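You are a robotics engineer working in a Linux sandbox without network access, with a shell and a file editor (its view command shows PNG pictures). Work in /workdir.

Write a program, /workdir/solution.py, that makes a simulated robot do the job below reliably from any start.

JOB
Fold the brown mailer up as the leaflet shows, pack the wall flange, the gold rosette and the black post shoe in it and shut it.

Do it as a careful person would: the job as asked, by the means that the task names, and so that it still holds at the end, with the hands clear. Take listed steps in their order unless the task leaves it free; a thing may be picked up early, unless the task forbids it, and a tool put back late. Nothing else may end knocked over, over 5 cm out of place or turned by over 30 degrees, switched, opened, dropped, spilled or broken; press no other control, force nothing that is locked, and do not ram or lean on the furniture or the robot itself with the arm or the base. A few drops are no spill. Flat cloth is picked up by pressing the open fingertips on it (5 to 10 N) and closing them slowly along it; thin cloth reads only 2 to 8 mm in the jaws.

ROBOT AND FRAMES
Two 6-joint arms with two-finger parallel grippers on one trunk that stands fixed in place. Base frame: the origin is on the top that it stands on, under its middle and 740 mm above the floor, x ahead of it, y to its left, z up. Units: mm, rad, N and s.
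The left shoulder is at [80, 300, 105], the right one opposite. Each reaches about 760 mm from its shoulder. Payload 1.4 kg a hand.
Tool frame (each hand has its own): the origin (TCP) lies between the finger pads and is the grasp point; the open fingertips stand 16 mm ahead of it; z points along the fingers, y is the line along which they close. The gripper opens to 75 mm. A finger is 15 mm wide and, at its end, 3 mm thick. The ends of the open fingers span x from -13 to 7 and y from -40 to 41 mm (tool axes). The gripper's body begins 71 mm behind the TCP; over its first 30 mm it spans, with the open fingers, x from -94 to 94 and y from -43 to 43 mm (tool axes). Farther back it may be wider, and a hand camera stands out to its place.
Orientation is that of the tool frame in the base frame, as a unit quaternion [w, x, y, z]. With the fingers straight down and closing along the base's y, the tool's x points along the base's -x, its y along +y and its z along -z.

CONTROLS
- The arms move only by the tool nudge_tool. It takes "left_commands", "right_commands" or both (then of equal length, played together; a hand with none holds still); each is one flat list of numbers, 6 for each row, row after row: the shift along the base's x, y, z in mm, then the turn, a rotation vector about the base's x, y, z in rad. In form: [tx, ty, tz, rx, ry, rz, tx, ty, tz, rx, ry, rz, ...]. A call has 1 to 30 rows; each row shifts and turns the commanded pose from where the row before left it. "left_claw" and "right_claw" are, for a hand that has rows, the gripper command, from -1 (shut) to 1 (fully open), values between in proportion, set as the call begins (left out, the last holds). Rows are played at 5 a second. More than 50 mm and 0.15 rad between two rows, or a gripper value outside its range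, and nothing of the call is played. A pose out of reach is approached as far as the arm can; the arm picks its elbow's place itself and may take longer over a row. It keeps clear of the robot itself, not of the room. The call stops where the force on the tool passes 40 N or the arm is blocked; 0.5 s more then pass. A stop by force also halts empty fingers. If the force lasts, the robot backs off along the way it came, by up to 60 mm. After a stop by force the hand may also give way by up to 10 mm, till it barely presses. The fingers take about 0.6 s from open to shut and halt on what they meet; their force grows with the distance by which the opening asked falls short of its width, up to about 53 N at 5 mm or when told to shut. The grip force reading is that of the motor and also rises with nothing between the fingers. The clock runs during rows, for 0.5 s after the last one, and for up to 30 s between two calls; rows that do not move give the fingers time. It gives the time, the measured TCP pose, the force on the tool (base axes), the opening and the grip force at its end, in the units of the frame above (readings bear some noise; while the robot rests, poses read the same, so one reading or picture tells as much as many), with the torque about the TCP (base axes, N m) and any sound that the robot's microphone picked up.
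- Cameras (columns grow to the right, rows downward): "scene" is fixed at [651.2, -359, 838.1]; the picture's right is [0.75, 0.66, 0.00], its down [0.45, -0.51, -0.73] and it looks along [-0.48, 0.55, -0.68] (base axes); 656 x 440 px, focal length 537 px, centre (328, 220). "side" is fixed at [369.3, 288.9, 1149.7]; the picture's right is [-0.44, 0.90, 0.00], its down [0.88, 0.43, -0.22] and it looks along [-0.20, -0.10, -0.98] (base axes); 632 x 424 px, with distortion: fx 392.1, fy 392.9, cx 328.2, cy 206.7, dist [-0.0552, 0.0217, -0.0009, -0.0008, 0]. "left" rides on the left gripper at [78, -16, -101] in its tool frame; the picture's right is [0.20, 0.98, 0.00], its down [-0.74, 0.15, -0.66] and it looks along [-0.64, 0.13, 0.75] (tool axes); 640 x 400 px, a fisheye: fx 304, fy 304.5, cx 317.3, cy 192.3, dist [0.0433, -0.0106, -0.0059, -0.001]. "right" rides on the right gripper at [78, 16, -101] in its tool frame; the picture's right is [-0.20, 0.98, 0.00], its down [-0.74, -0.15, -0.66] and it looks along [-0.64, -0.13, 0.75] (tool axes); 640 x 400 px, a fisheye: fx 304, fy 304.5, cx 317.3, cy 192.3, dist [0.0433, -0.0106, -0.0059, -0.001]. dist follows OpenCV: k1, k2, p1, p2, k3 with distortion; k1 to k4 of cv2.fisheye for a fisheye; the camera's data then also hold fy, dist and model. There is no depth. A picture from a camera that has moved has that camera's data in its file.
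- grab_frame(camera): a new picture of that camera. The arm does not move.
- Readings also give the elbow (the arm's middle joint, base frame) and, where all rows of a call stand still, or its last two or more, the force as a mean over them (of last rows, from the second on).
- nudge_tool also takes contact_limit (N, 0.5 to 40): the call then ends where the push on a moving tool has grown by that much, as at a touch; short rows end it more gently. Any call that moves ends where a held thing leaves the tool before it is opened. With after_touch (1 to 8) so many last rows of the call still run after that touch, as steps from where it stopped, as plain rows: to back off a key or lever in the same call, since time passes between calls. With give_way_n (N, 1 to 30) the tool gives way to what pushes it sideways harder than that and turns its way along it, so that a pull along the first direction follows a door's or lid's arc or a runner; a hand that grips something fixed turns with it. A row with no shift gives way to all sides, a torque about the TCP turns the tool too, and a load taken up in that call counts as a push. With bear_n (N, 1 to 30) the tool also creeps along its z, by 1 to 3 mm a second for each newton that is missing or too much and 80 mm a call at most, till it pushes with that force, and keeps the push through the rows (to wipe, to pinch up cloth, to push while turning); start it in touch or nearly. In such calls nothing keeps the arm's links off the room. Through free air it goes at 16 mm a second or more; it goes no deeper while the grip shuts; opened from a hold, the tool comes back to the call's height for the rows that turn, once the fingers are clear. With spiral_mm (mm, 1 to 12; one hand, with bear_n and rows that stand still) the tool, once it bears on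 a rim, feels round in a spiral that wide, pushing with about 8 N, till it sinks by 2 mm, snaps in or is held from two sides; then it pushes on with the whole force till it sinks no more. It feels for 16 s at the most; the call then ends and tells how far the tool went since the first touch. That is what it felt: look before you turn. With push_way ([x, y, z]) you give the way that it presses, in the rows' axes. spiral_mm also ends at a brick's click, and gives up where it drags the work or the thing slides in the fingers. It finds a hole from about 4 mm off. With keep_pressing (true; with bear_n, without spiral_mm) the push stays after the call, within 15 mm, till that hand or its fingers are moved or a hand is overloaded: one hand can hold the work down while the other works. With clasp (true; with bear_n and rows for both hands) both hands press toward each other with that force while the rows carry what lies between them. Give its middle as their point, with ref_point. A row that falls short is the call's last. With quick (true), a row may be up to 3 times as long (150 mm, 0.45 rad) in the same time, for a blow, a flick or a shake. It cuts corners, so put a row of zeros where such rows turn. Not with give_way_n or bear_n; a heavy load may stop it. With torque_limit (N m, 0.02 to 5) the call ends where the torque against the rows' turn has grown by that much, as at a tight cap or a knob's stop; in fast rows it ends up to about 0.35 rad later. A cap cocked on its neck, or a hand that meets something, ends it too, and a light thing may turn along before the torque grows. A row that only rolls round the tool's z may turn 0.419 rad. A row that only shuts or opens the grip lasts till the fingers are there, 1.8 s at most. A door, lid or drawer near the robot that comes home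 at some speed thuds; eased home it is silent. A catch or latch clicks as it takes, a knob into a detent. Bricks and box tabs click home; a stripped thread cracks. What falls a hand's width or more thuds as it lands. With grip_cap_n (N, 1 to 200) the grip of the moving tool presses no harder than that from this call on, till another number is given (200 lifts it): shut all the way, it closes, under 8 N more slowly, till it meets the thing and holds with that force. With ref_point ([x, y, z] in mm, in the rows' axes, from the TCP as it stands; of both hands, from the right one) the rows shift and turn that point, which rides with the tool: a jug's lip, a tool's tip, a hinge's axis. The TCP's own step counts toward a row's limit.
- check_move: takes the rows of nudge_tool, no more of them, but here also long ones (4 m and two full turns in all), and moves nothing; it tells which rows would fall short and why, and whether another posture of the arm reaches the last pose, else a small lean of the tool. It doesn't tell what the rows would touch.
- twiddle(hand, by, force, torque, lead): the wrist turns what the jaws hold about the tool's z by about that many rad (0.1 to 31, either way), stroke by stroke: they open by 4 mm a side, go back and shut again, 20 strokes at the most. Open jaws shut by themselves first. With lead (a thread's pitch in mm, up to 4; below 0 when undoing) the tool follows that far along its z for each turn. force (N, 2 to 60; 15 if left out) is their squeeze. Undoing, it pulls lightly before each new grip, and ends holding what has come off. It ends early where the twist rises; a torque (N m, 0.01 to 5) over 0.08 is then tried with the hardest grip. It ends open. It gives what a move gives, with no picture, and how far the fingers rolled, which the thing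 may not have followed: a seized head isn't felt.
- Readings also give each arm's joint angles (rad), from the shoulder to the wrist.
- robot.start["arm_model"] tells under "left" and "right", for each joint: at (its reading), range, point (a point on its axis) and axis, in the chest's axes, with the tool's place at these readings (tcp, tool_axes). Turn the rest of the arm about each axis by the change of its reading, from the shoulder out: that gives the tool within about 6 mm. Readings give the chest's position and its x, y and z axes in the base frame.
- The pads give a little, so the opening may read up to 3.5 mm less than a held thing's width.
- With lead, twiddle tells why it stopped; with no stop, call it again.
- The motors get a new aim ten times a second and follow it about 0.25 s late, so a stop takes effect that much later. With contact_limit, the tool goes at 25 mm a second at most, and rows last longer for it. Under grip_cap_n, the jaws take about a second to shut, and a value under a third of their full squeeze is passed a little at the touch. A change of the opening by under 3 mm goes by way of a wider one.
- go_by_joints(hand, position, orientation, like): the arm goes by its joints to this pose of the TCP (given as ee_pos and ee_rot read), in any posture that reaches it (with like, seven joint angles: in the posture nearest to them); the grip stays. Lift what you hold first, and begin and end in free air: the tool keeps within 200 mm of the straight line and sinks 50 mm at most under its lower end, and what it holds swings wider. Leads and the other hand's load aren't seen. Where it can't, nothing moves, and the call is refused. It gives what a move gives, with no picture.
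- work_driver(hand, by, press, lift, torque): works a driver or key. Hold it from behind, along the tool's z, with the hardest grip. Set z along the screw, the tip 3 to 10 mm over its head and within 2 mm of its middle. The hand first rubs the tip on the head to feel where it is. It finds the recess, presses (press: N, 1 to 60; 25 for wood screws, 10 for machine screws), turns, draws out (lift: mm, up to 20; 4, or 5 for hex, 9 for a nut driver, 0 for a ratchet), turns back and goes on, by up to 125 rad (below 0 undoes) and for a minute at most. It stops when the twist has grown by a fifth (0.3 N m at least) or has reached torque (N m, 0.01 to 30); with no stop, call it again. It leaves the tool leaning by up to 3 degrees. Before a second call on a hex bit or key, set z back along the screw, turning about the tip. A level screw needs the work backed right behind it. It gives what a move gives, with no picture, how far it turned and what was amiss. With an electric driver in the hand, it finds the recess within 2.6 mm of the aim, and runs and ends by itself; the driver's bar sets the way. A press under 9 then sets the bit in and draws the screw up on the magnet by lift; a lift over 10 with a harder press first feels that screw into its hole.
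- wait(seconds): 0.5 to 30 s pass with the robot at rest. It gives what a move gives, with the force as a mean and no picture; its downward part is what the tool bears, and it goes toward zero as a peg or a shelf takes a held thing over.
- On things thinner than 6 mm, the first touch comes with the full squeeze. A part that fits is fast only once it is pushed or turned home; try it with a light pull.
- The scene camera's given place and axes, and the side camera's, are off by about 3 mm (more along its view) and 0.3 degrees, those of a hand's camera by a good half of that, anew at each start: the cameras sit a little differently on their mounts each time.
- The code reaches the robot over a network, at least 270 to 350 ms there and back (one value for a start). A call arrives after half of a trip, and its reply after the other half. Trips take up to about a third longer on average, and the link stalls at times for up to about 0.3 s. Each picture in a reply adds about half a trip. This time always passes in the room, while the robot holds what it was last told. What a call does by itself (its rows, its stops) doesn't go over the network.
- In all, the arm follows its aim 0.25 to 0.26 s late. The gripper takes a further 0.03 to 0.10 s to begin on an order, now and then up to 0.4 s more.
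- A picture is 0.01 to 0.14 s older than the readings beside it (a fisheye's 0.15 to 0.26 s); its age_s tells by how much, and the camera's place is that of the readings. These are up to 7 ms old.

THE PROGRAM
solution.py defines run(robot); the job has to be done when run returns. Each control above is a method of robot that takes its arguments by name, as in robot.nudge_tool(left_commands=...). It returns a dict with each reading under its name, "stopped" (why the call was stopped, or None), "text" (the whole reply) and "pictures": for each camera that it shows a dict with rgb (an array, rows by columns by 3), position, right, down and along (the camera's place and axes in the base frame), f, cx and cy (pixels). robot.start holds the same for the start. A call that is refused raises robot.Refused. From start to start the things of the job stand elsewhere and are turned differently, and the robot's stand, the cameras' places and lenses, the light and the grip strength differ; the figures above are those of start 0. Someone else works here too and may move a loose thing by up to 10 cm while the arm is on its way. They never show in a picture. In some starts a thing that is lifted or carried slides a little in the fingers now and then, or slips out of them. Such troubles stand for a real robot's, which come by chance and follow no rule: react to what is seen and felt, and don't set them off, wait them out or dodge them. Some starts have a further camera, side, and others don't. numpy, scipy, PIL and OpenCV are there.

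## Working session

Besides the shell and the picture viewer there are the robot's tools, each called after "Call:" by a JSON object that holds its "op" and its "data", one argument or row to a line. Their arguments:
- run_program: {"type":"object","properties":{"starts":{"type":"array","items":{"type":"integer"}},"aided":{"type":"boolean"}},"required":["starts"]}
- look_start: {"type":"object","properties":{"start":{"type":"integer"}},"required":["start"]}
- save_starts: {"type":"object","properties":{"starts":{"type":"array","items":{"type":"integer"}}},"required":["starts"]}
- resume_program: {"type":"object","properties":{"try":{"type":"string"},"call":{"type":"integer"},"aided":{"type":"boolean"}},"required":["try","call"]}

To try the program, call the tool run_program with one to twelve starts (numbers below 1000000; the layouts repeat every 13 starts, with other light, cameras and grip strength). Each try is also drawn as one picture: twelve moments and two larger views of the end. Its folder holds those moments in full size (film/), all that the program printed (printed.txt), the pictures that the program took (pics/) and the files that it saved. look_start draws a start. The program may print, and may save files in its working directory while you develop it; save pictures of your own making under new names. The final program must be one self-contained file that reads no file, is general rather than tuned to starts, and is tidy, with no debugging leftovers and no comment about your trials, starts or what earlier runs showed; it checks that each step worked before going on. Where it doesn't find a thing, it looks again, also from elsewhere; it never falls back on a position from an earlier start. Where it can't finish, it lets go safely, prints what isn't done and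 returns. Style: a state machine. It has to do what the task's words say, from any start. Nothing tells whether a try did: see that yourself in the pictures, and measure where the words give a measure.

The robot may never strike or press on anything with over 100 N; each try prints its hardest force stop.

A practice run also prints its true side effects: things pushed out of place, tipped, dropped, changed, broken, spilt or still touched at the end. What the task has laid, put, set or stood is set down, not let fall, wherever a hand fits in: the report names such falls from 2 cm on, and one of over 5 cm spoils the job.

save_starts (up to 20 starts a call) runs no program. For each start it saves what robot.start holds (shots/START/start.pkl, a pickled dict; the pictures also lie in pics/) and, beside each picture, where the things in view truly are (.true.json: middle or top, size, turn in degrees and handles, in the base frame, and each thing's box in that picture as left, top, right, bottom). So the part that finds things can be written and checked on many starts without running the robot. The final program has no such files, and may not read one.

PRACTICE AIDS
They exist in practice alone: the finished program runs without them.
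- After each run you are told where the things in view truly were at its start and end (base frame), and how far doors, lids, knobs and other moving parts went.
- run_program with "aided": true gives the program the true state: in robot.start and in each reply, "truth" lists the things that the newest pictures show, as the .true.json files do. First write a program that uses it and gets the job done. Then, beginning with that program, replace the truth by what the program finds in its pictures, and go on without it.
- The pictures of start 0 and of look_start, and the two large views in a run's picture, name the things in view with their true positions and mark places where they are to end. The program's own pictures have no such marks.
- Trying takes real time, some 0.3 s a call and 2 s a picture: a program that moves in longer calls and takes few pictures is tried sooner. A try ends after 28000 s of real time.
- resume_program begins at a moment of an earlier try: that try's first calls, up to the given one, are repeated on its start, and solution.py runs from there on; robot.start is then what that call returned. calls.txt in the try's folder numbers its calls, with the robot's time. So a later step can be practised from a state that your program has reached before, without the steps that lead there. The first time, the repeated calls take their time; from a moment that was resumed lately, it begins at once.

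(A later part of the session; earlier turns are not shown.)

```bash
cd /workdir; sed -n 1,470p src/m6_ops.py
```

```text
# ------------------------------------------------------------------------------- folding steps

LID_STATION = (130, 0, -90)         # where the back wall is best raised
MAIN_STATION = (225, 0, -90)        # and where both hands reach all of the mailer
UPRIGHT = 93.0      # where a long wall stops, with its ears on the base
FLAP_LENGTH = {"front": 70.5, "back ear": 52.0, "front ear": 52.0, "inner": 69.0}
FLAP_SPOTS = {"front": (-78, -45, 45, 78), "back ear": (0,), "inner": (0,)}     # along the hinge


def backed(pose, distance):
    """The hand drawn back along its fingers."""
    return pose @ shift((0, 0, -distance))


def raised(pose, height):
    return shift(height * EZ) @ pose


def flap_angle(angles, name):
    """The slope of a flap that lies on the table; an inner wall hangs on three creases."""
    if kind(name) == "inner":
        return sum(angles[part, name[1]] for part in ("outer", "top", "inner"))
    return angles[name]


def approach(job, way, opening, needed=slice(None)):
    """Take the hand to where a stroke begins and look at the mailer once more from there."""
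    body, hand, planned = job.body, way.hand, job.world.pose @ way.poses
    job.latest = (hand, planned[-1])
    job.undo.append(partial(withdraw, job, hand))
    body.travel(hand, planned[0], opening)
    job.eyes.confirm(hand)
    poses = job.world.pose @ way.poses
    moved = norm((poses - planned)[:, :3, 3]).max()
    if moved > 25:
        raise Setback("the mailer is not where it was")
    if moved > 6:
        body.move(hand, poses[0])
    pushes = [Push(pose, -press * EZ) for pose, press in zip(poses, way.how.get("press", [0] * len(poses)))]
    if not body.can_reach(hand, pushes[needed]):
        body.planner.shunned += [job.latest] * 2
        raise Setback("the stroke is out of reach")
    return poses


def withdraw(job, hand):
    """Let go of the card, wherever the hand is, and get clear of it."""
    body, arm = job.body, job.body.arms[hand]
    if body.planner.free_margin(hand, arm.q) < 10:
        body.play({hand: [arm.q]})
        if not arm.loaded:
            body.grip({hand: max(arm.opening + 12, 30)})
        back_off(job, hand)


def back_off(job, hand, *path):
    """Leave the card along a path; with none, or if that is out of reach, by the freest of a few short ways."""
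    body, arm = job.body, job.body.arms[hand]

    def merit(path):
        q, margin = arm.solve(path)
        return body.planner.free_margin(hand, q).sum() + min(30 * margin.min(), 0)

    def short_ways():
        pose = arm.pose
        outward = (pose - job.world.pose)[:3, 3] * (1, 1, 0)
        back, outward = -pose[:3, 2], outward / norm(outward)
        paths = [shift(np.outer((15, 30, 50), way / norm(way))) @ pose @ turn(EY, tilt * np.arange(1, 4) / 3)
                 for way in (back, EZ, back + EZ, outward + EZ, outward + 3 * back, outward + back) for tilt in (0, 15, -15)]
        yield from sorted(paths, key=merit, reverse=True)[:5]

    for way in itertools.chain([path] if path and arm.solve(np.array(path))[1].min() > -1 else [], short_ways()):
        with suppress(Setback):
            body.move(hand, *way, step=25)
            return
        if body.planner.free_margin(hand, arm.q) > 10:
            return
    raise Setback("the hand cannot get clear of the card")


def prise_step(world, name):
    """One fingertip presses on the crease, the other nips the flap's edge, and the hand rolls over."""
    panel, span = PANELS[name], FLAP_LENGTH[kind(name)] * cos(flap_angle(world.angles, name))
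    opening = min(75.0, span + 15)
    inset = np.clip(opening - span - 5, 1, 5)
    ways = []
    for hand, spot, side, tilt, roll in itertools.product(HANDS, FLAP_SPOTS[kind(name)], (1, -1), (0, 15, 30), (46, 40, 34)):
        pivot = panel.hinge + spot * panel.axis - inset * panel.out + CARD / 2 * EZ
        level = hand_at(pivot + opening / 2 * panel.out, EZ, side * panel.axis, tilt)
        keys = [(raised(level, 45), opening, world.angles)]
        keys += [(turn(panel.axis, a, pivot) @ level, opening, world.having({name: world.angles[name] + a})) for a in (0, roll)]
        keys.append((raised(backed(keys[-1][0], 20), 25), opening, world.angles))
        ways.append(stroke(hand, keys, (name, panel.parent, "base"), (46 - roll) / 2 + tilt / 8, press=(0, 25, 25, 0),
                           footing=pivot, name=name, level=level, pivot=pivot, opening=opening, span=span, roll=roll))
    return Step(f"prise up the {label(name)}", prise, [ways], [world.having({name: a}) for a in (20, 50)],
                -12 * (flap_angle(world.angles, name) > 12))


def prise(job, way):
    name, level, pivot, opening, span = (way.how[key] for key in ("name", "level", "pivot", "opening", "span"))
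    approach(job, way, opening, slice(-1))
    body, arm, box, panel, hand = job.body, job.body.arms[way.hand], job.world.pose, PANELS[name], way.hand
    inward = -np.sign(level[:3, 1] @ panel.out)
    force = -25 * EZ - 2 * box[:3, :3] @ panel.out
    bolder = min(job.failures, 2)
    down = shift(1.5 * bolder * panel.out) @ turn(panel.axis, -3.5 - bolder, pivot) @ level
    down = raised(down, body.touch_down(hand, box @ down))
    body.move(hand, Push(box @ down, force, 0.45 * inward * opening * EY), step=12)
    down = shift((span / 2 - 2 - (down[:3, 3] - panel.hinge) @ panel.out) * panel.out) @ down
    body.move(hand, *[Push(box @ down, force, 0.45 * inward * span * EY)] * 4, opening=span - 4, grip_cap_n=25)
    body.grip({hand: 0}, 16)
    if arm.opening < span - 12:
        body.move(hand, box @ down, box @ raised(down, 30), opening=opening)
        raise Setback("the fingertip missed the flap's edge")
    pivot = down[:3, 3] - span / 2 * panel.out
    rolled = [box @ turn(panel.axis, a + bolder, pivot) @ down for a in np.linspace(7, way.how["roll"] + 3.3, 8)]
    body.play({hand: [body.aim_for(hand, Push(pose, share * force, inward * span / 2 * EY))
                      for pose, share in zip(rolled, np.linspace(1, 0.55, 8))]})
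    body.wait(4)
    body.move(hand, *[Push(rolled[-1], -12 * EZ, inward * span / 2 * EY)] * 2, rolled[-1], opening=span + 10, grip_cap_n=60)
    job.world.angles[name] = set_after(job.world.angles[name] + way.how["roll"])
    back_off(job, hand, backed(rolled[-1], 12), raised(backed(rolled[-1], 20), 25))


def hold_on(name, point, heading, side):
    """The hand on the flat blank with a point of a panel between its pads and its wrist off along heading."""
    panel = PANELS[name]
    up = cos(heading) * panel.out + sin(heading) * panel.axis
    return hand_at(panel.hinge + point[0] * panel.out + point[1] * panel.axis, up, side * cross(up, EZ))


def clasping(hand, name, hold, states, penalty=0.0, **how):
    """A stroke in which the hand takes a panel between its pads and leads it through these hinge angles."""
    poses, opening = [unfold(angles)[name] @ hold for angles in states], 24.0
    keys = [(backed(poses[0], 45), opening, states[0]), (poses[0], opening, states[0])]
    keys += [(pose, CARD, angles) for pose, angles in zip(poses[1:], states[1:])]
    return stroke(hand, keys, (name,), penalty, name=name, hold=hold, opening=opening, **how)


def flap_holds(name, overlap):
    """Ways to hold a flap that stands up from the table, with how far the hand is tilted."""
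    depth = FLAP_LENGTH[kind(name)] - overlap
    return [(hold_on(name, (depth, spot), 0, side) @ turn(EY, -tilt), tilt)
            for spot in FLAP_SPOTS[kind(name)] for side in (1, -1) for tilt in (0, 15, 30)]


def crease_step(world, name, rest):
    """Take a raised flap between the pads and bend it so far that it springs back to rest, or part of that way."""
    panel, length, slope = PANELS[name], FLAP_LENGTH[kind(name)], world.angles[name]
    ways = []
    for (askew, penalty), part in itertools.product(((0, 0), (14, 0), (26, 0), (36, 3), (45, 10)), (False, True)):
        first, last = slope + askew, 108 if part else held_for(rest)
        overlap = min(26, (length * sin(slope) - 6) / sin(first))
        if not 42 < first < 100 or overlap < 8 or (part and slope > 52):
            continue
        opening = overlap * np.tan(np.radians(askew)) + 19
        edge = [length * (cos(a) * panel.out + sin(a) * EZ) for a in (slope, first)]
        inward = cos(first) * EZ - sin(first) * panel.out
        offset = shift(edge[0] - edge[1] + (opening / 2 - 9) * inward)
        states = [world.having({name: a}) for a in (first, (first + last) / 2, last)]
        for hand, (hold, tilt) in itertools.product(HANDS, flap_holds(name, overlap)):
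            poses = [unfold(angles)[name] @ hold for angles in states]
            keys = [(backed(offset @ poses[0], 40), opening, world.angles), (offset @ poses[0], opening, world.angles)]
            keys += [(pose, CARD, angles) for pose, angles in zip(poses, states)]
            ways.append(stroke(hand, keys, (name,), penalty + 7 * part + tilt / 8, name=name, hold=hold,
                               opening=opening, first=first, last=last))
    return Step(f"fold the {label(name)}", crease, [ways], [world.having({name: a}) for a in (slope, 60, 100, 140)], 2)


def crease(job, way):
    body, world, hand = job.body, job.world, way.hand
    name, hold, last = way.how["name"], way.how["hold"], way.how["last"]
    astride, goal = approach(job, way, way.how["opening"])[1:3]
    get_round(job, hand, astride)
    body.move(hand, *blend(astride, goal, 4), opening=0, grip_cap_n=60)
    if body.arms[hand].opening > CARD:
        body.squeeze(hand)
    check_pads(job, hand, CARD)
    world.angles[name] = way.how["first"]
    lead(job, hand, name, hold, {name: last}, press=8 if name == "front" else 3.5)
    body.wait(5)
    lead(job, hand, name, hold, {name: set_after(last)})
    if name == "front" and last > 120:      # the side flaps have bent the ears back
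        world.angles.update({("front ear", s): -20.0 for s in (1, -1)})
    let_go(job, hand)


def get_round(job, hand, pose):
    """Bring the open fingers in on both sides of a piece of card."""
    job.body.move(hand, pose, step=20)
    if (pose - job.body.arms[hand].pose)[:3, 3] @ pose[:3, 2] > 8:
        raise Setback("a fingertip has landed on the card's edge")


def pinch(job, hand, thickness, force=60):
    """Close the pads, lightly at first."""
    job.body.grip({hand: 0}, 15)
    job.body.squeeze(hand, force)
    check_pads(job, hand, thickness)


def check_pads(job, hand, thickness):
    if abs(job.body.arms[hand].opening + 0.7 - thickness) > 1.0 + thickness / 6:
        let_go(job, hand, 25 + thickness)
        raise Setback("the card is not between the pads")


def lead(job, hand, name, hold, goal, press=0.0, **options):
    """Lead the held panel to other hinge angles."""
    world = job.world
    steps = int(max(abs(goal[k] - world.angles[k]) for k in goal) // 8) + 1
    states = [world.having({k: world.angles[k] + (a - world.angles[k]) * (i + 1) / steps for k, a in goal.items()})
              for i in range(steps)]
    job.body.move(hand, *[Push(world.pose @ unfold(a)[name] @ hold, -press * EZ) for a in states], **options)
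    world.angles.update(goal)


def let_go(job, hand, opening=26.0, distance=45.0):
    body = job.body
    body.grip({hand: opening})
    pose = body.arms[hand].pose
    back_off(job, hand, backed(pose, distance / 2), backed(pose, distance))


# ------------------------------------------------------------------------ holding and sliding

def wall_holds(world, s):
    """Ways to take a finished side wall, three layers thick, from above."""
    ways = []
    for hand, y, camera, tilt in itertools.product(HANDS, (-32, -15, 10), (-EY, EY), (0, 20, 35, 50)):
        pose = hand_at(vec(s * 95, y, 44), EZ, camera, tilt * -camera[1])
        keys = [(backed(pose, 45), 36, world.angles), (pose, 36, world.angles)]
        ways.append(stroke(hand, keys, side_wall(s), tilt / 20 + (y < -20), opening=36.0, thickness=10.0))
    return ways


def sliding_holds(world):
    """Ways to take hold of something that stands up from the mailer, to slide it by.

    A flap is held a little farther folded than it stands, since any bending back takes set out of its crease."""
    angles, ways = world.angles, []
    for s in (1, -1):
        if is_locked(angles, s):
            ways += wall_holds(world, s)
    if ways:
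        return ways
    for name in ["front"] + [("back ear", s) for s in (1, -1) if angles["back"] < 8]:
        if 55 < angles[name] < 105:
            ways += [clasping(hand, name, hold, [world.having({name: angles[name] + 4})], penalty=tilt / 8, thickness=CARD)
                     for hand in HANDS for hold, tilt in flap_holds(name, 26)]
    return ways


def take_hold(job, way):
    """Close the pads on an upright wall; returns the hand's pose in the mailer's axes."""
    body, world, hand = job.body, job.world, way.hand
    hold = approach(job, way, way.how["opening"])[-1]
    get_round(job, hand, hold)
    pinch(job, hand, way.how["thickness"], 40)
    pose = body.arms[hand].pose
    world.place[:2] += ((pose - hold)[:3, 3] @ hold[:3, 1]) * hold[:2, 1]
    return way.poses[-1]


def slide(path, job, way):
    """Slide the mailer through the places of a path."""
    hold = take_hold(job, way)
    path = path.copy()
    path[:, 2] = np.unwrap(path[:, 2], period=360)
    path[1:-1] = (path[:-2] + 2 * path[1:-1] + path[2:]) / 4
    job.body.move(way.hand, *[Push(on_table(place) @ hold, -0.5 * EZ) for place in path[1:]], step=18)
    job.world.place = vec(*path[-1, :2], wrap(path[-1, 2]))
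    let_go(job, way.hand, way.how["opening"])


def pressing_ways(world, s, steepest=4):
    """Ways to pin the blank to the table with the open fingertips, on the flap of one side."""
    spots = [(("outer", s), 140)] + [(("inner", s), x) for x in (185, 215)]
    ways = []
    for hand, (name, x), heading, tilt in itertools.product(HANDS, spots, range(0, 360, 45), (0, 25)):
        if unfold(world.angles)[name][2, 2] > cos(steepest):
            pose = hand_at(vec(s * x, 0, CARD), EZ, vec(cos(heading), sin(heading), 0), tilt)
            keys = [(raised(pose, 60), 50, world.angles), (pose, 50, world.angles)]
            ways.append(stroke(hand, keys, [(part, s) for part in ("outer", "top", "inner")], tilt / 8,
                               press=(0, 18), footing=pose[:3, 3]))
    return ways


def press_down(job, way):
    pose = approach(job, way, 50)[1]
    job.body.move(way.hand, Push(raised(pose, job.body.touch_down(way.hand, pose)), -18 * EZ), step=15)


def right_mailer(job, way):
    """Bring a mailer that may have tipped over backwards down again by a side flap, and hold it till it is at rest."""
    body, pose = job.body, job.world.pose @ way.poses[-1]
    body.travel(way.hand, raised(pose, 110), 50)
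    body.move(way.hand, raised(pose, 40), Push(pose, -8 * EZ), step=8)
    body.wait(2)
    body.move(way.hand, pose, raised(pose, 15), raised(pose, 60), step=8)


def lift_off(job, way):
    pose = job.body.arms[way.hand].pose
    job.body.move(way.hand, pose, raised(pose, 15), raised(pose, 60), step=20)


# --------------------------------------------------------------------------- ears and back wall

def front_ear_step(world, s, rest):
    """Take a front ear from above and swing it in, all the way or, where the wrist runs out, part of it."""
    name, ways = ("front ear", s), []
    first = world.angles[name]
    for hand, side, tilt, last in itertools.product(HANDS, (1, -1), (0, 8, 15, 30), (80, 100, held_for(rest))):
        part = last < 120
        if not (part and first > 25):
            hold = hold_on(name, (34, s * 10), s * (90 - tilt), side)
            states = [world.having({name: a}) for a in np.linspace(first, last, 5)]
            ways.append(clasping(hand, name, hold, states, penalty=5 * part + 2 * (last < 90), last=last, thickness=CARD))
    sweep = [world.having({name: a}) for a in (first, 45, 90)]
    return Step("fold in a front ear", fold_front_ear, [ways, pressing_ways(world, -s)], sweep, 2 * (first > 25))


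def clasp(job, way):
    """Close the pads on a panel as it stands; returns the hold in the panel's axes."""
    get_round(job, way.hand, approach(job, way, way.how["opening"])[1])
    pinch(job, way.hand, CARD)
    return way.how["hold"]


def fold_front_ear(job, way, holder):
    name, last = way.how["name"], way.how["last"]
    press_down(job, holder)
    hold = clasp(job, way)
    lead(job, way.hand, name, hold, {name: last})
    job.body.wait(5)
    lead(job, way.hand, name, hold, {name: set_after(last)})
    let_go(job, way.hand)
    lift_off(job, holder)


def back_wall_ways(world, sides, swings, spots, press):
    """Take a folded back ear from above. The hand swings the wall up by it until it leans clear of the lid;
    from there, pressing the ear down levers the wall upright while the ear turns between the pads.

    A spot on the ear is given by how far it is out from the wall and up from the wall's crease."""
    ways, first = [], world.angles["back"]
    for hand, s, side, lean, swing, (out, up) in itertools.product(HANDS, sides, (1, -1), (38, 44, 52), swings, spots):
        name, middle = ("back ear", s), min(first + swing, UPRIGHT)

        def key(back, leaning):
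            angles = world.having({name: 90, "back": back})
            hold = backed(hold_on(name, (out, s * (29.5 - up)), s * (leaning - back), side), -10)
            return unfold(angles)[name] @ hold, CARD, angles

        keys = [key(back, lean - middle + back) for back in np.linspace(first, middle, 3)]
        keys += [key(back, lean) for back in np.linspace(middle, UPRIGHT, 3)[1:]]
        keys[:1] = [(backed(keys[0][0], away), 24, keys[0][2]) for away in (50, 0)]
        if out * sin(middle) - up * cos(middle) > 13:
            ways.append(stroke(hand, keys, (name,), (UPRIGHT - middle) / 10, press=[0, 0, 8, 8, press, press], name=name,
                               hold=inverse(unfold(keys[-1][2])[name]) @ keys[-1][0], opening=24.0))
    return ways


def back_wall_step(world):
    sweep = [world.having({"back": a}) for a in (8, 30, 92)]
    ways = back_wall_ways(world, (1, -1), (50, 60, 70), ((42, 24), (41, 35), (38, 46)), 14)
    return Step("raise the back wall", raise_back_wall, [ways], sweep)


def swing_back_wall(job, way):
    body, hand = job.body, way.hand
    clasp(job, way)
    poses = job.world.pose @ way.poses
    legs = [[Push(pose, -press * EZ) for pose in blend(a, b, 3)]
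            for a, b, press in zip(poses[1:], poses[2:], way.how["press"][2:])]
    body.move(hand, *legs[0], *legs[1])
    body.grip({hand: 0}, 16)
    body.move(hand, *legs[2], *legs[3], legs[3][-1], step=15)
    job.world.angles.update({way.how["name"]: 90, "back": UPRIGHT})


def raise_back_wall(job, way):
    """The crease takes more set the longer it is held, and needs all of it to carry the lid."""
    swing_back_wall(job, way)
    job.body.move(way.hand, Push(job.world.pose @ way.poses[-1], -18 * EZ), step=15)
    job.body.wait(28)
    job.body.squeeze(way.hand)
    ease_back_wall(job, way)
    let_go(job, way.hand)


def ease_back_wall(job, way):
    """Lead the wall back to where it rests: let go, it would snap back and tip the mailer over."""
    lead(job, way.hand, way.how["name"], way.how["hold"], {"back": 49}, press=2)


# ---------------------------------------------------------------------------------- side walls

def side_hand(s, x, z, lean, tilt, opening):
    """The hand across a side wall with its inner fingertip at x, z; it leans out and tilts to the front."""
    up, across = vec(s * sin(lean), 0, cos(lean)), vec(s * cos(lean), 0, -sin(lean))
    return hand_at(vec(s * x, np.interp(x, (160, 220), (16, 38)), z) + opening / 2 * across, up, -EY, tilt)


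def roll_in_step(world, s):
    """Scoop the flap up with shut fingers, open them across it and fold the inner wall down between them;
    then squeeze its tabs over the base and press them into their slots with the palm."""
    upright, tilt = world.having({"back": 87}), 40
    scoop = world.angles["outer", s] < 25

    def rolled(outer, slope):
        return {**upright, ("outer", s): outer, ("top", s): (slope - outer) / 2, ("inner", s): (slope - outer) / 2}

    ways = []
    for hand, low, high, early in itertools.product(HANDS, (45, 30), (45, 35, 25), (0, 15, 30) if scoop else (0,)):
        # (x, z, lean, tilt, opening) of the hand; (outer wall, inner wall's slope) that go with it
        course = [((268, 50, low, early, 0), (0, 20)), ((252, 6, low, early, 0), (0, 20)),
                  ((233, 7, low, early, 0), (0, 20)), ((222, 42, low, early, 0), (4, 42)),
                  ((199, 78, (low + high) / 2, (early + tilt) / 2, 0), (17, 62)), ((162, 99, high, tilt, 0), (40, 86)),
                  ((118, 108, high, tilt, 68), (66, 108))]
        if not scoop:
            course = [((x, z, high, tilt, 75), (55, 160)) for x, z in ((140, 135), (118, 100))]
        course += [((82, 98, high, tilt, 68), (89, 128)), ((52, 72, 26, tilt, 62), (89, 185)),
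                   ((58, 40, 17, tilt, 50), (89, 222)), ((73, 28, 8, tilt, 30), (89, 245)), ((90, 27, 1, tilt, 9), (90, 270))]
        keys = [(side_hand(s, *at), at[4], rolled(*angles)) for at, angles in course]
        keys.append((side_hand(s, 82, 27, 4, tilt, 30) @ shift((0, 0, -70)), 30, keys[-1][2]))
        ways.append(stroke(hand, keys, side_wall(s), (90 - low - high) / 6, s=s, openings=[key[1] for key in keys]))
    if is_locked(world.angles, -s):
        holds = wall_holds(world, -s)
    else:
        holds = back_wall_ways(world, (-s,), (90,), ((36, 50), (33, 55)), 8)
    return Step("roll in a side wall", roll_in, [ways, holds], [{**upright, ("outer", s): a} for a in (15, 45)])


def roll_in(job, way, holder):
    """The long walls must stand within a few degrees of upright: else their ears hold the wall's top up."""
    body, world, hand, s, openings = job.body, job.world, way.hand, way.how["s"], way.how["openings"]
    if "name" in holder.how:
        lead(job, holder.hand, holder.how["name"], clasp(job, holder), {"back": 88.5}, press=6)
        job.undo.append(partial(ease_back_wall, job, holder))
        job.eyes.tracker.loosen({"back": 4, "lid": 3, holder.how["name"]: 3})
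    else:
        hold_down(job, holder)
    poses, clicks = approach(job, way, openings[0], slice(-1)), body.clicks
    legs = zip(openings[1:], [blend(a, b, 4) for a, b in zip(poses, poses[1:-1])])
    for opening, alike in itertools.groupby(legs, key=lambda leg: leg[0]):
        body.move(hand, *[pose for _, leg in alike for pose in leg], opening=opening * (opening > 10), step=20, grip_cap_n=60)
    for _ in range(4):
        if body.arms[hand].opening > 10.5:
            body.grip({hand: body.arms[hand].opening + 4})
            body.grip({hand: 0})
    astride, locked = poses[-2], press_home(body, hand, poses[-2], clicks)
    if locked:
        world.angles.update(dict.fromkeys(side_wall(s), 90.0), back=85.0)
        job.undo = [partial(withdraw, job, h) for h in (holder.hand, hand)]
    body.play({hand: [body.aim_for(hand, raised(astride, -9))]}, step=20)
    body.grip({hand: 30})
    back_off(job, hand, poses[-1] @ shift((0, 0, 75)), poses[-1])
    if not locked:
        world.angles.update({("outer", s): 52.0, ("top", s): 40.0, ("inner", s): 70.0})
        raise Setback("the tabs did not click home")
    release(job, holder)


def press_home(body, hand, astride, clicks):
    """Bear on the wall's top with the palm while the pads lightly keep its tabs over their slots, then let it slip down.
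```

```bash
cd /workdir; sed -n 470,560p src/m6_ops.py; cat src/m5_body.py
```

```text
    Tells whether the tabs have clicked since there were so many clicks."""
    force = 33.0

    def press(opening=None):
        aim = body.aim_for(hand, Push(raised(astride, -10), -force * EZ, (13, 0, -87)))
        body.play({hand: [aim] * 5}, opening and {hand: opening}, step=10)
        return force + (-4 if body.reply["stopped"] else np.clip(34 - norm(body.arms[hand].force), -3, 4))

    for grip in (10, 10, 16):
        body.move(hand, *[raised(astride, -3)] * 3, opening=15)
        body.grip({hand: 0}, grip)
        for opening in (None, None, None, 12.5):
            if body.clicks < clicks + 2:
                force = press(opening)
        if body.clicks >= clicks + 2:
            break
    press(14)
    return body.clicks > clicks


def hold_down(job, holder):
    job.body.move(holder.hand, Push(job.world.pose @ take_hold(job, holder), -10 * EZ))


def release(job, holder):
    """Take the load off a holding hand before it lets go."""
    job.body.play({holder.hand: [job.body.arms[holder.hand].q]})
    let_go(job, holder.hand, holder.how["opening"])


def flap_steps(world):
    """The steps that may come next in folding up the front wall and the back ears."""
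    angles, steps = world.angles, []
    flaps = [name for name in ("front", ("back ear", 1), ("back ear", -1)) if angles[name] < 79]
    for name in flaps[:1] if "front" in flaps and sliding_holds(world) else flaps:
        onward = dict(outcome=world.having({name: 88.0}), station=LID_STATION)
        if angles[name] < 42:
            steps.append(replace(prise_step(world, name), **onward))
        if angles[name] > 12:
            steps.append(replace(crease_step(world, name, 93 if name == "front" else 91), **onward))
    return steps


def ear_steps(world):
    """The steps that may come next in folding in the front ears and lifting the side flaps' ends off the table."""
    angles, sides = world.angles, [s for s in (1, -1) if not is_locked(world.angles, s)]
    if angles["front"] < 79 and all(angles["front ear", s] < 25 for s in (1, -1)):
        return [crease_step(world, "front", 93)]
    flat = [s for s in sides if flap_angle(angles, ("inner", s)) < 9]
    return ([front_ear_step(world, s, 90) for s in sides if angles["front ear", s] < 80]
            + [prise_step(world, ("inner", s)) for s in flat if angles["front ear", -s] >= 80])


# ------------------------------------------------------------------------------------- packing

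def round_part(heading, tilt):
    """The hand round a part that stands on the origin."""
    return hand_at(vec(0, 0, 2.5 + 7.5 * sin(abs(tilt))), EZ, vec(cos(heading), sin(heading), 0), tilt)


def best_pick(planner, name, hand, tilt):
    """The score and the poses, in the base frame, of the best way for this hand to take a part from where it lies."""
    world, ways = planner.world, []
    for heading in range(0, 360, 15):
        pose = shift(world.parts[name]) @ round_part(heading, tilt)
        centres, radii = hand_spheres(hand, 75)
        centres = carry(pose, centres)
        gaps = [cylinder_gap(centres, at, PARTS[other].width / 2, at[2] + PARTS[other].height) - radii
                for other, at in world.parts.items() if other != name]
        gap = min(np.min(gaps, initial=AMPLE), card_gap(world.angles, carry(inverse(world.pose), centres), radii))
        ways.append(Stroke(hand, np.array([raised(pose, 55), pose]), min(AMPLE, 8 + gap), dict(part=name)))
    scores, chosen = planner.rate([ways], np.zeros((1, 3)))
    return scores[0], chosen[0] and chosen[0][0].poses


def pack_step(planner, name):
    """Beside a side wall the hand leans inwards to fit, and the part comes down on its inner edge first."""
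    world, part, ways = planner.world, PARTS[name], []
    x, y = part.berth
    leaning = shift((x, y, CARD)) @ turn(EY, -15 * np.sign(x), (-np.sign(x) * part.width / 2, 0, 0))
    for tilt in 29 + 0.62 * y + np.arange(-9, 4, 3):
        hands = [hand for hand in HANDS if best_pick(planner, name, hand, tilt)[0] > 5]
        for hand, skew in itertools.product(hands, (-8, 0, 8)):
            pose = leaning @ round_part(skew - 90, tilt)
            keys = [(shift(offset) @ pose, part.width + 6, world.angles)
                    for offset in ((0, -0.7 * (y + 15), 90), (0, 0, 40), (0, 0, 0))]
            ways.append(stroke(hand, keys, ("base",), part=name, tilt=tilt))
    return Step(f"pack the {name}", pack, [ways], [world.angles])




# -------------------------------------------------------------------------------------- motion

MOST_LEAD = vec(5, 5, 4, 2.2, 1.6, 0.5) * 1000 / STIFFNESS      # about 10 N at the fingertips


@dataclass
class Push:
    """A pose to be kept while the hand pushes with a force, at a point given in its own axes."""
    pose: np.ndarray
    force: np.ndarray
    at: tuple = (0, 0, 0)


class Body:
    """Moves the arms through true poses and keeps their readings."""

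    def __init__(self, robot, world):
        self.robot = robot
        self.arms = {hand: Arm(hand) for hand in HANDS}
        self.planner = Planner(self.arms, world)
        self.reply = None
        self.clicks = 0
        self.read(robot.start)
        for arm in self.arms.values():
            arm.aim = arm.q

    def read(self, reply):
        self.reply = reply
        self.clicks += str(reply.get("heard")).count("click")
        for hand, arm in self.arms.items():
            w, x, y, z = reply[hand + "_ee_rot"]
            tcp = frame(Rotation.from_quat([x, y, z, w]).as_matrix(), reply[hand + "_ee_pos"])
            finer, joints = backward(hand, tcp @ TCP_TO_TIPS)[0], np.delete(reply[hand + "_joint angles"], 2)
            arm.q = finer if norm(finer - joints) < 0.05 else joints
            arm.opening = reply[hand + "_gripper_width"]
            arm.force = np.array(reply[hand + "_ft_force"])

    def wait(self, seconds):
        self.read(self.robot.wait(seconds=seconds))

    def aim_for(self, hand, target):
        """The soft joints push as hard as their aim lies beyond where they are."""
        pose = target.pose if isinstance(target, Push) else target
        q, margin = self.arms[hand].solve(pose)
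        if margin < -4:
            raise Setback("a pose is out of reach")
        if isinstance(target, Push):
            links = self.arms[hand].links(q)
            q = q + joint_torques(links, target.force, carry(pose, np.array([target.at]))[0]) / STIFFNESS
        return np.clip(q, JOINT_LOW + 0.003, JOINT_HIGH - 0.003)

    def play(self, aims, openings=None, step=45.0, patience=3, **options):
        """Take the arms through lists of joint angles; tells whether they got through.

        They go on past a row that falls a little short, and past a stop for something that left fingers meant to be empty."""
        rows = self.divide(aims, step)
        for first in range(0, len(rows[next(iter(rows))]) - 1, 30):
            call = dict(options)
            for h, path in rows.items():
                call[h + "_commands"] = self.commands(h, path[first:first + 31]).ravel().tolist()
                self.arms[h].aim = path[first:first + 31][-1]
                if openings and h in openings:
                    call[h + "_claw"] = float(np.clip(openings[h] / 37.5 - 1, -1, 1))
            self.read(self.robot.nudge_tool(**call))
            stopped, short = self.reply["stopped"], self.shortfalls()
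            if not stopped and not short:
                continue
            rest = {}
            if stopped:
                row = re.search(r"row (\d+)", stopped)
                row, harmless = (int(row[1]), "left the tool" in stopped) if row else (0, False)
                harmless = harmless and not any(self.arms[h].loaded for h in aims)
                rest = {h: [arm.aim] for h, arm in self.arms.items() if norm(arm.aim - arm.q) > 0.03}
                for arm in self.arms.values():
                    arm.aim = arm.q
            else:
                row, harmless = min(row for row, _ in short.values()), max(gap for _, gap in short.values()) < 15
                for h, path in rows.items():
                    leg = path[first + row - 1:first + row + 1]
                    length = self.commands(h, leg).reshape(2, 3)
                    share = short.get(h, (0, 0))[1] / (norm(length) @ (1, 150) + 1e-6)
                    self.arms[h].aim = leg[1] + min(share, 1) * (leg[0] - leg[1])
                row += 1
            rest.update({h: path[min(first + row, len(path) - 1):] for h, path in rows.items()})
            finished = not stopped and first + row >= len(rows[next(iter(rows))])
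            return harmless and (finished or patience > 0 and self.play(rest, None, step, patience - 1, **options))
        return True

    def divide(self, aims, step):
        """Rows of joint angles, as many for one hand as for the other, that lead from the present aims through these."""
        count = max(len(path) for path in aims.values())
        paths = {h: np.array([self.arms[h].aim, *path] + [path[-1]] * (count - len(path))) for h, path in aims.items()}
        rows = {h: [path[0]] for h, path in paths.items()}
        for i in range(count):
            for parts in itertools.count(1):
                legs = {h: along(path[i], path[i + 1], np.arange(parts + 1) / parts) for h, path in paths.items()}
                steps = np.vstack([self.commands(h, leg) for h, leg in legs.items()])
                if norm(steps[:, :3]).max() < step and norm(steps[:, 3:]).max() < 0.14 * min(1, 0.3 + step / 45):
                    break
            for h, leg in legs.items():
                rows[h] += list(leg[1:])
        return {h: np.array(path) for h, path in rows.items()}

    def shortfalls(self):
        """For each hand that the last call did not take all the way: the row that ended it, and about how far it fell short."""
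        short = {}
        for key, text in self.reply.items():
            if "out of reach" in key:
                row, gap = re.search(r"row (\d+)", text), re.search(r"short by ([\d.]+) mm and ([\d.]+) rad", text)
                hand = LEFT if LEFT in key else RIGHT
                short[hand] = (int(row[1]) if row else 1, float(gap[1]) + 150 * float(gap[2]) if gap else 50)
        return short

    @staticmethod
    def commands(hand, q):
        tcp = forward(hand, q).pose @ inverse(TCP_TO_TIPS)
        spin = rotvec(tcp[1:, :3, :3] @ np.swapaxes(tcp[:-1, :3, :3], 1, 2))
        return np.hstack([np.diff(tcp[:, :3, 3], axis=0), spin])

    def move_both(self, targets, openings=None, **options):
        aims = {hand: [self.aim_for(hand, t) for t in path] for hand, path in targets.items()}
        if not self.play(aims, openings, **options):
            goals = {hand: path[-1].pose if isinstance(path[-1], Push) else path[-1] for hand, path in targets.items()}
            if self.reply["stopped"] or any(norm((self.arms[hand].pose - goal)[:3, 3]) > 10 for hand, goal in goals.items()):
                raise Setback("a move was stopped")

    def move(self, hand, *targets, opening=None, **options):
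        self.move_both({hand: targets}, None if opening is None else {hand: opening}, **options)

    def insist(self, paths, tries=3):
        """Take the hands through poses against card that resists: the aims go on by as much as the hands fall short."""
        leads = {hand: np.zeros(6) for hand in paths}
        for poses in zip(*paths.values()):
            goals = {hand: self.aim_for(hand, pose) for hand, pose in zip(paths, poses)}
            for _ in range(tries):
                if not self.play({hand: [np.clip(goal + leads[hand], JOINT_LOW + 0.003, JOINT_HIGH - 0.003)] * 2
                                  for hand, goal in goals.items()}, step=10):
                    raise Setback("a move was stopped")
                for hand, goal in goals.items():
                    leads[hand] = np.clip(leads[hand] + 1.2 * (goal - self.arms[hand].q), -MOST_LEAD, MOST_LEAD)
                if all(norm((self.arms[hand].pose - pose)[:3, 3]) < 2.5 for hand, pose in zip(paths, poses)):
                    break

    def grip(self, openings, force=60):
        """Set the fingers of the hands named and give them time."""
        self.play({hand: [self.arms[hand].aim] * 3 for hand in openings}, openings, grip_cap_n=force)

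    def squeeze(self, hand, force=60):
        """Shut the fingers on what is between them, and once more if the motor does not take up the force."""
        self.grip({hand: 0}, force)
        if self.reply[hand + "_grip_force"] < 0.6 * min(force, 45):
            self.grip({hand: self.arms[hand].opening + 4}, force)
            self.grip({hand: 0}, force)

    def touch_down(self, hand, pose):
        """Lower the fingertips lightly onto what is expected at pose; returns how much higher they came to rest."""
        self.move(hand, raised(pose, 8), raised(pose, -7), step=12)
        return self.arms[hand].pose[2, 3] - pose[2, 3] - 0.5

    def travel(self, hand, pose, opening=None):
        """Go round whatever is in the way to a pose in free air."""
        arm, goal = self.arms[hand], self.aim_for(hand, pose)
        if not self.play({hand: self.planner.route(hand, goal)}, None if opening is None or arm.loaded else {hand: opening}):
            raise Setback("the arm was stopped on its way")
        if np.abs(arm.q - goal).max() > 0.022:       # an earlier stop has shifted the aim
            arm.aim = arm.q
            self.play({hand: [goal]})

    def can_reach(self, hand, targets):
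        """Asks the controller whether it would take the arm through these targets, or very nearly."""
        aims = np.array([self.arms[hand].aim] + [self.aim_for(hand, target) for target in targets])
        text = self.robot.check_move(**{hand + "_commands": self.commands(hand, aims).ravel().tolist()})["text"]
        rows, gap = re.search(r"fall short: row ([\d, ]+)", text), re.search(r"short by ([\d.]+) mm", text)
        return "fall short" not in text or bool(rows and gap and "," not in rows[1] and float(gap[1]) < 5)

    def park(self, hand):
        heading = vec(cos(28), SIGN[hand] * sin(28), 0)
        rest = hand_at(vec(60, 300 * SIGN[hand], 150) + 300 * heading, EZ, -heading, 25)
        if norm(self.arms[hand].pose[:3, 3] - rest[:3, 3]) > 40:
            self.travel(hand, rest)
```

```bash
cd /workdir; cat runs/087_start16911/printed.txt | cut -c1-150 | head -120; echo; for s in 16900 16901 16902 16903 16904 16906 16909 16910 16912 16905; do echo $s $(wc -l < runs/087_start$s/calls.txt) $(grep -c setback runs/087_start$s/printed.txt) $(tail -2 runs/087_start$s/printed.txt | head -1 | cut -c1-30) $(tail -1 runs/087_start$s/printed.txt | cut -c1-80); done
```

```text
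   68 s  prise up the back ear
  115 s  fold the back ear
  156 s  slide the mailer
  185 s  prise up the front wall
  226 s  prise up the front wall
  266 s  fold the front wall
  302 s  slide the mailer
  338 s  fold the front wall
  375 s  slide the mailer
  412 s  fold the back ear
  450 s  prise up the back ear
  491 s  fold the back ear
  523 s  fold the back ear
  568 s  slide the mailer
  597 s  raise the back wall
  657 s  slide the mailer
  674 s  setback in sliding the mailer to where both hands reach it: a fingertip has landed on the card's edge
  685 s  slide the mailer
  714 s  slide the mailer
  748 s  slide the mailer
  780 s  fold in a front ear
  834 s  fold in a front ear
  886 s  prise up the side flap
  918 s  setback in folding in the front ears: a move was stopped
  929 s  prise up the side flap
  962 s  setback in folding in the front ears: a move was stopped
  974 s  slide the mailer
 1010 s  slide the mailer
 1036 s  fold in a front ear
 1066 s  setback in folding in the front ears: the card is not between the pads
 1075 s  fold in a front ear
 1127 s  prise up the side flap
 1178 s  slide the mailer
 1209 s  fold in a front ear
 1217 s  setback in folding in the front ears: the stroke is out of reach
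 1224 s  fold in a front ear
 1271 s  fold in a front ear
 1317 s  slide the mailer
 1352 s  prise up the side flap
 1392 s  slide the mailer
 1437 s  roll in a side wall
 1443 s  setback in rolling in the side walls: the stroke is out of reach
 1450 s  slide the mailer
 1483 s  roll in a side wall
 1582 s  setback in rolling in the side walls: the tabs did not click home
 1603 s  slide the mailer
 1639 s  roll in a side wall
 1727 s  setback in rolling in the side walls: the tabs did not click home
 1746 s  slide the mailer
 1796 s  roll in a side wall
 1878 s  setback in rolling in the side walls: the tabs did not click home
 1898 s  slide the mailer
 1944 s  roll in a side wall
 2034 s  setback in rolling in the side walls: the tabs did not click home
 2051 s  roll in a side wall
 2145 s  setback in rolling in the side walls: the tabs did not click home
 2163 s  roll in a side wall
 2255 s  setback in rolling in the side walls: the tabs did not click home
 2272 s  slide the mailer
 2308 s  roll in a side wall
 2315 s  setback in rolling in the side walls: the stroke is out of reach
 2324 s  roll in a side wall
 2422 s  setback in rolling in the side walls: the tabs did not click home
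 2439 s  slide the mailer
 2468 s  roll in a side wall
 2477 s  setback in rolling in the side walls: the stroke is out of reach
 2484 s  slide the mailer
 2516 s  slide the mailer
 2560 s  roll in a side wall
 2640 s  slide the mailer
 2673 s  roll in a side wall
 2772 s  setback in rolling in the side walls: the tabs did not click home
 2789 s  roll in a side wall
 2892 s  setback in rolling in the side walls: the tabs did not click home
 2910 s  roll in a side wall
 3013 s  setback in rolling in the side walls: the tabs did not click home
 3030 s  slide the mailer
 3060 s  roll in a side wall
 3160 s  setback in rolling in the side walls: the tabs did not click home
 3175 s  roll in a side wall
 3282 s  setback in rolling in the side walls: the tabs did not click home
 3297 s  roll in a side wall
 3399 s  setback in rolling in the side walls: the tabs did not click home
 3415 s  slide the mailer
 3446 s  roll in a side wall
 3529 s  setback in rolling in the side walls: the tabs did not click home
 3544 s  roll in a side wall
 3629 s  setback in rolling in the side walls: the tabs did not click home
 3645 s  roll in a side wall
 3737 s  setback in rolling in the side walls: the tabs did not click home
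 3753 s  slide the mailer
 3784 s  roll in a side wall
 3883 s  setback in rolling in the side walls: the tabs did not click home
 3899 s  roll in a side wall
 3988 s  setback in rolling in the side walls: the tabs did not click home
 4003 s  slide the mailer
 4036 s  roll in a side wall
 4140 s  setback in rolling in the side walls: the tabs did not click home
 4218 s  roll in a side wall
 4237 s  setback in rolling in the side walls: a fingertip has landed on the card's edge
 4246 s  roll in a side wall
 4260 s  setback in rolling in the side walls: a fingertip has landed on the card's edge
 4282 s  slide the mailer
 4295 s  setback in rolling in the side walls: the mailer is not where it was
Stopped: no progress in rolling in the side walls. Not done: rolling in the side walls; packing the parts; folding the tuck flap and the wings; bringi

16900 844 1 1730 s tuck the flap in The mailer is folded, packed and shut.
16901 781 2 1586 s tuck the flap in The mailer is folded, packed and shut.
16902 896 1 1718 s tuck the flap in The mailer is folded, packed and shut.
16903 760 0 1493 s tuck the flap in The mailer is folded, packed and shut.
16904 811 0 1616 s tuck the flap in The mailer is folded, packed and shut.
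16906 823 0 1677 s tuck the flap in The mailer is folded, packed and shut.
16909 858 1 1722 s tuck the flap in The mailer is folded, packed and shut.
16910 784 0 1517 s tuck the flap in The mailer is folded, packed and shut.
16912 850 3 1621 s tuck the flap in The mailer is folded, packed and shut.
16905bash: runs/087_start16905/calls.txt: No such file or directory
grep: runs/087_start16905/printed.txt: No such file or directory
tail: cannot open 'runs/087_start16905/printed.txt' for reading: No such file or directory
tail: cannot open 'runs/087_start16905/printed.txt' for reading: No such file or directory
```

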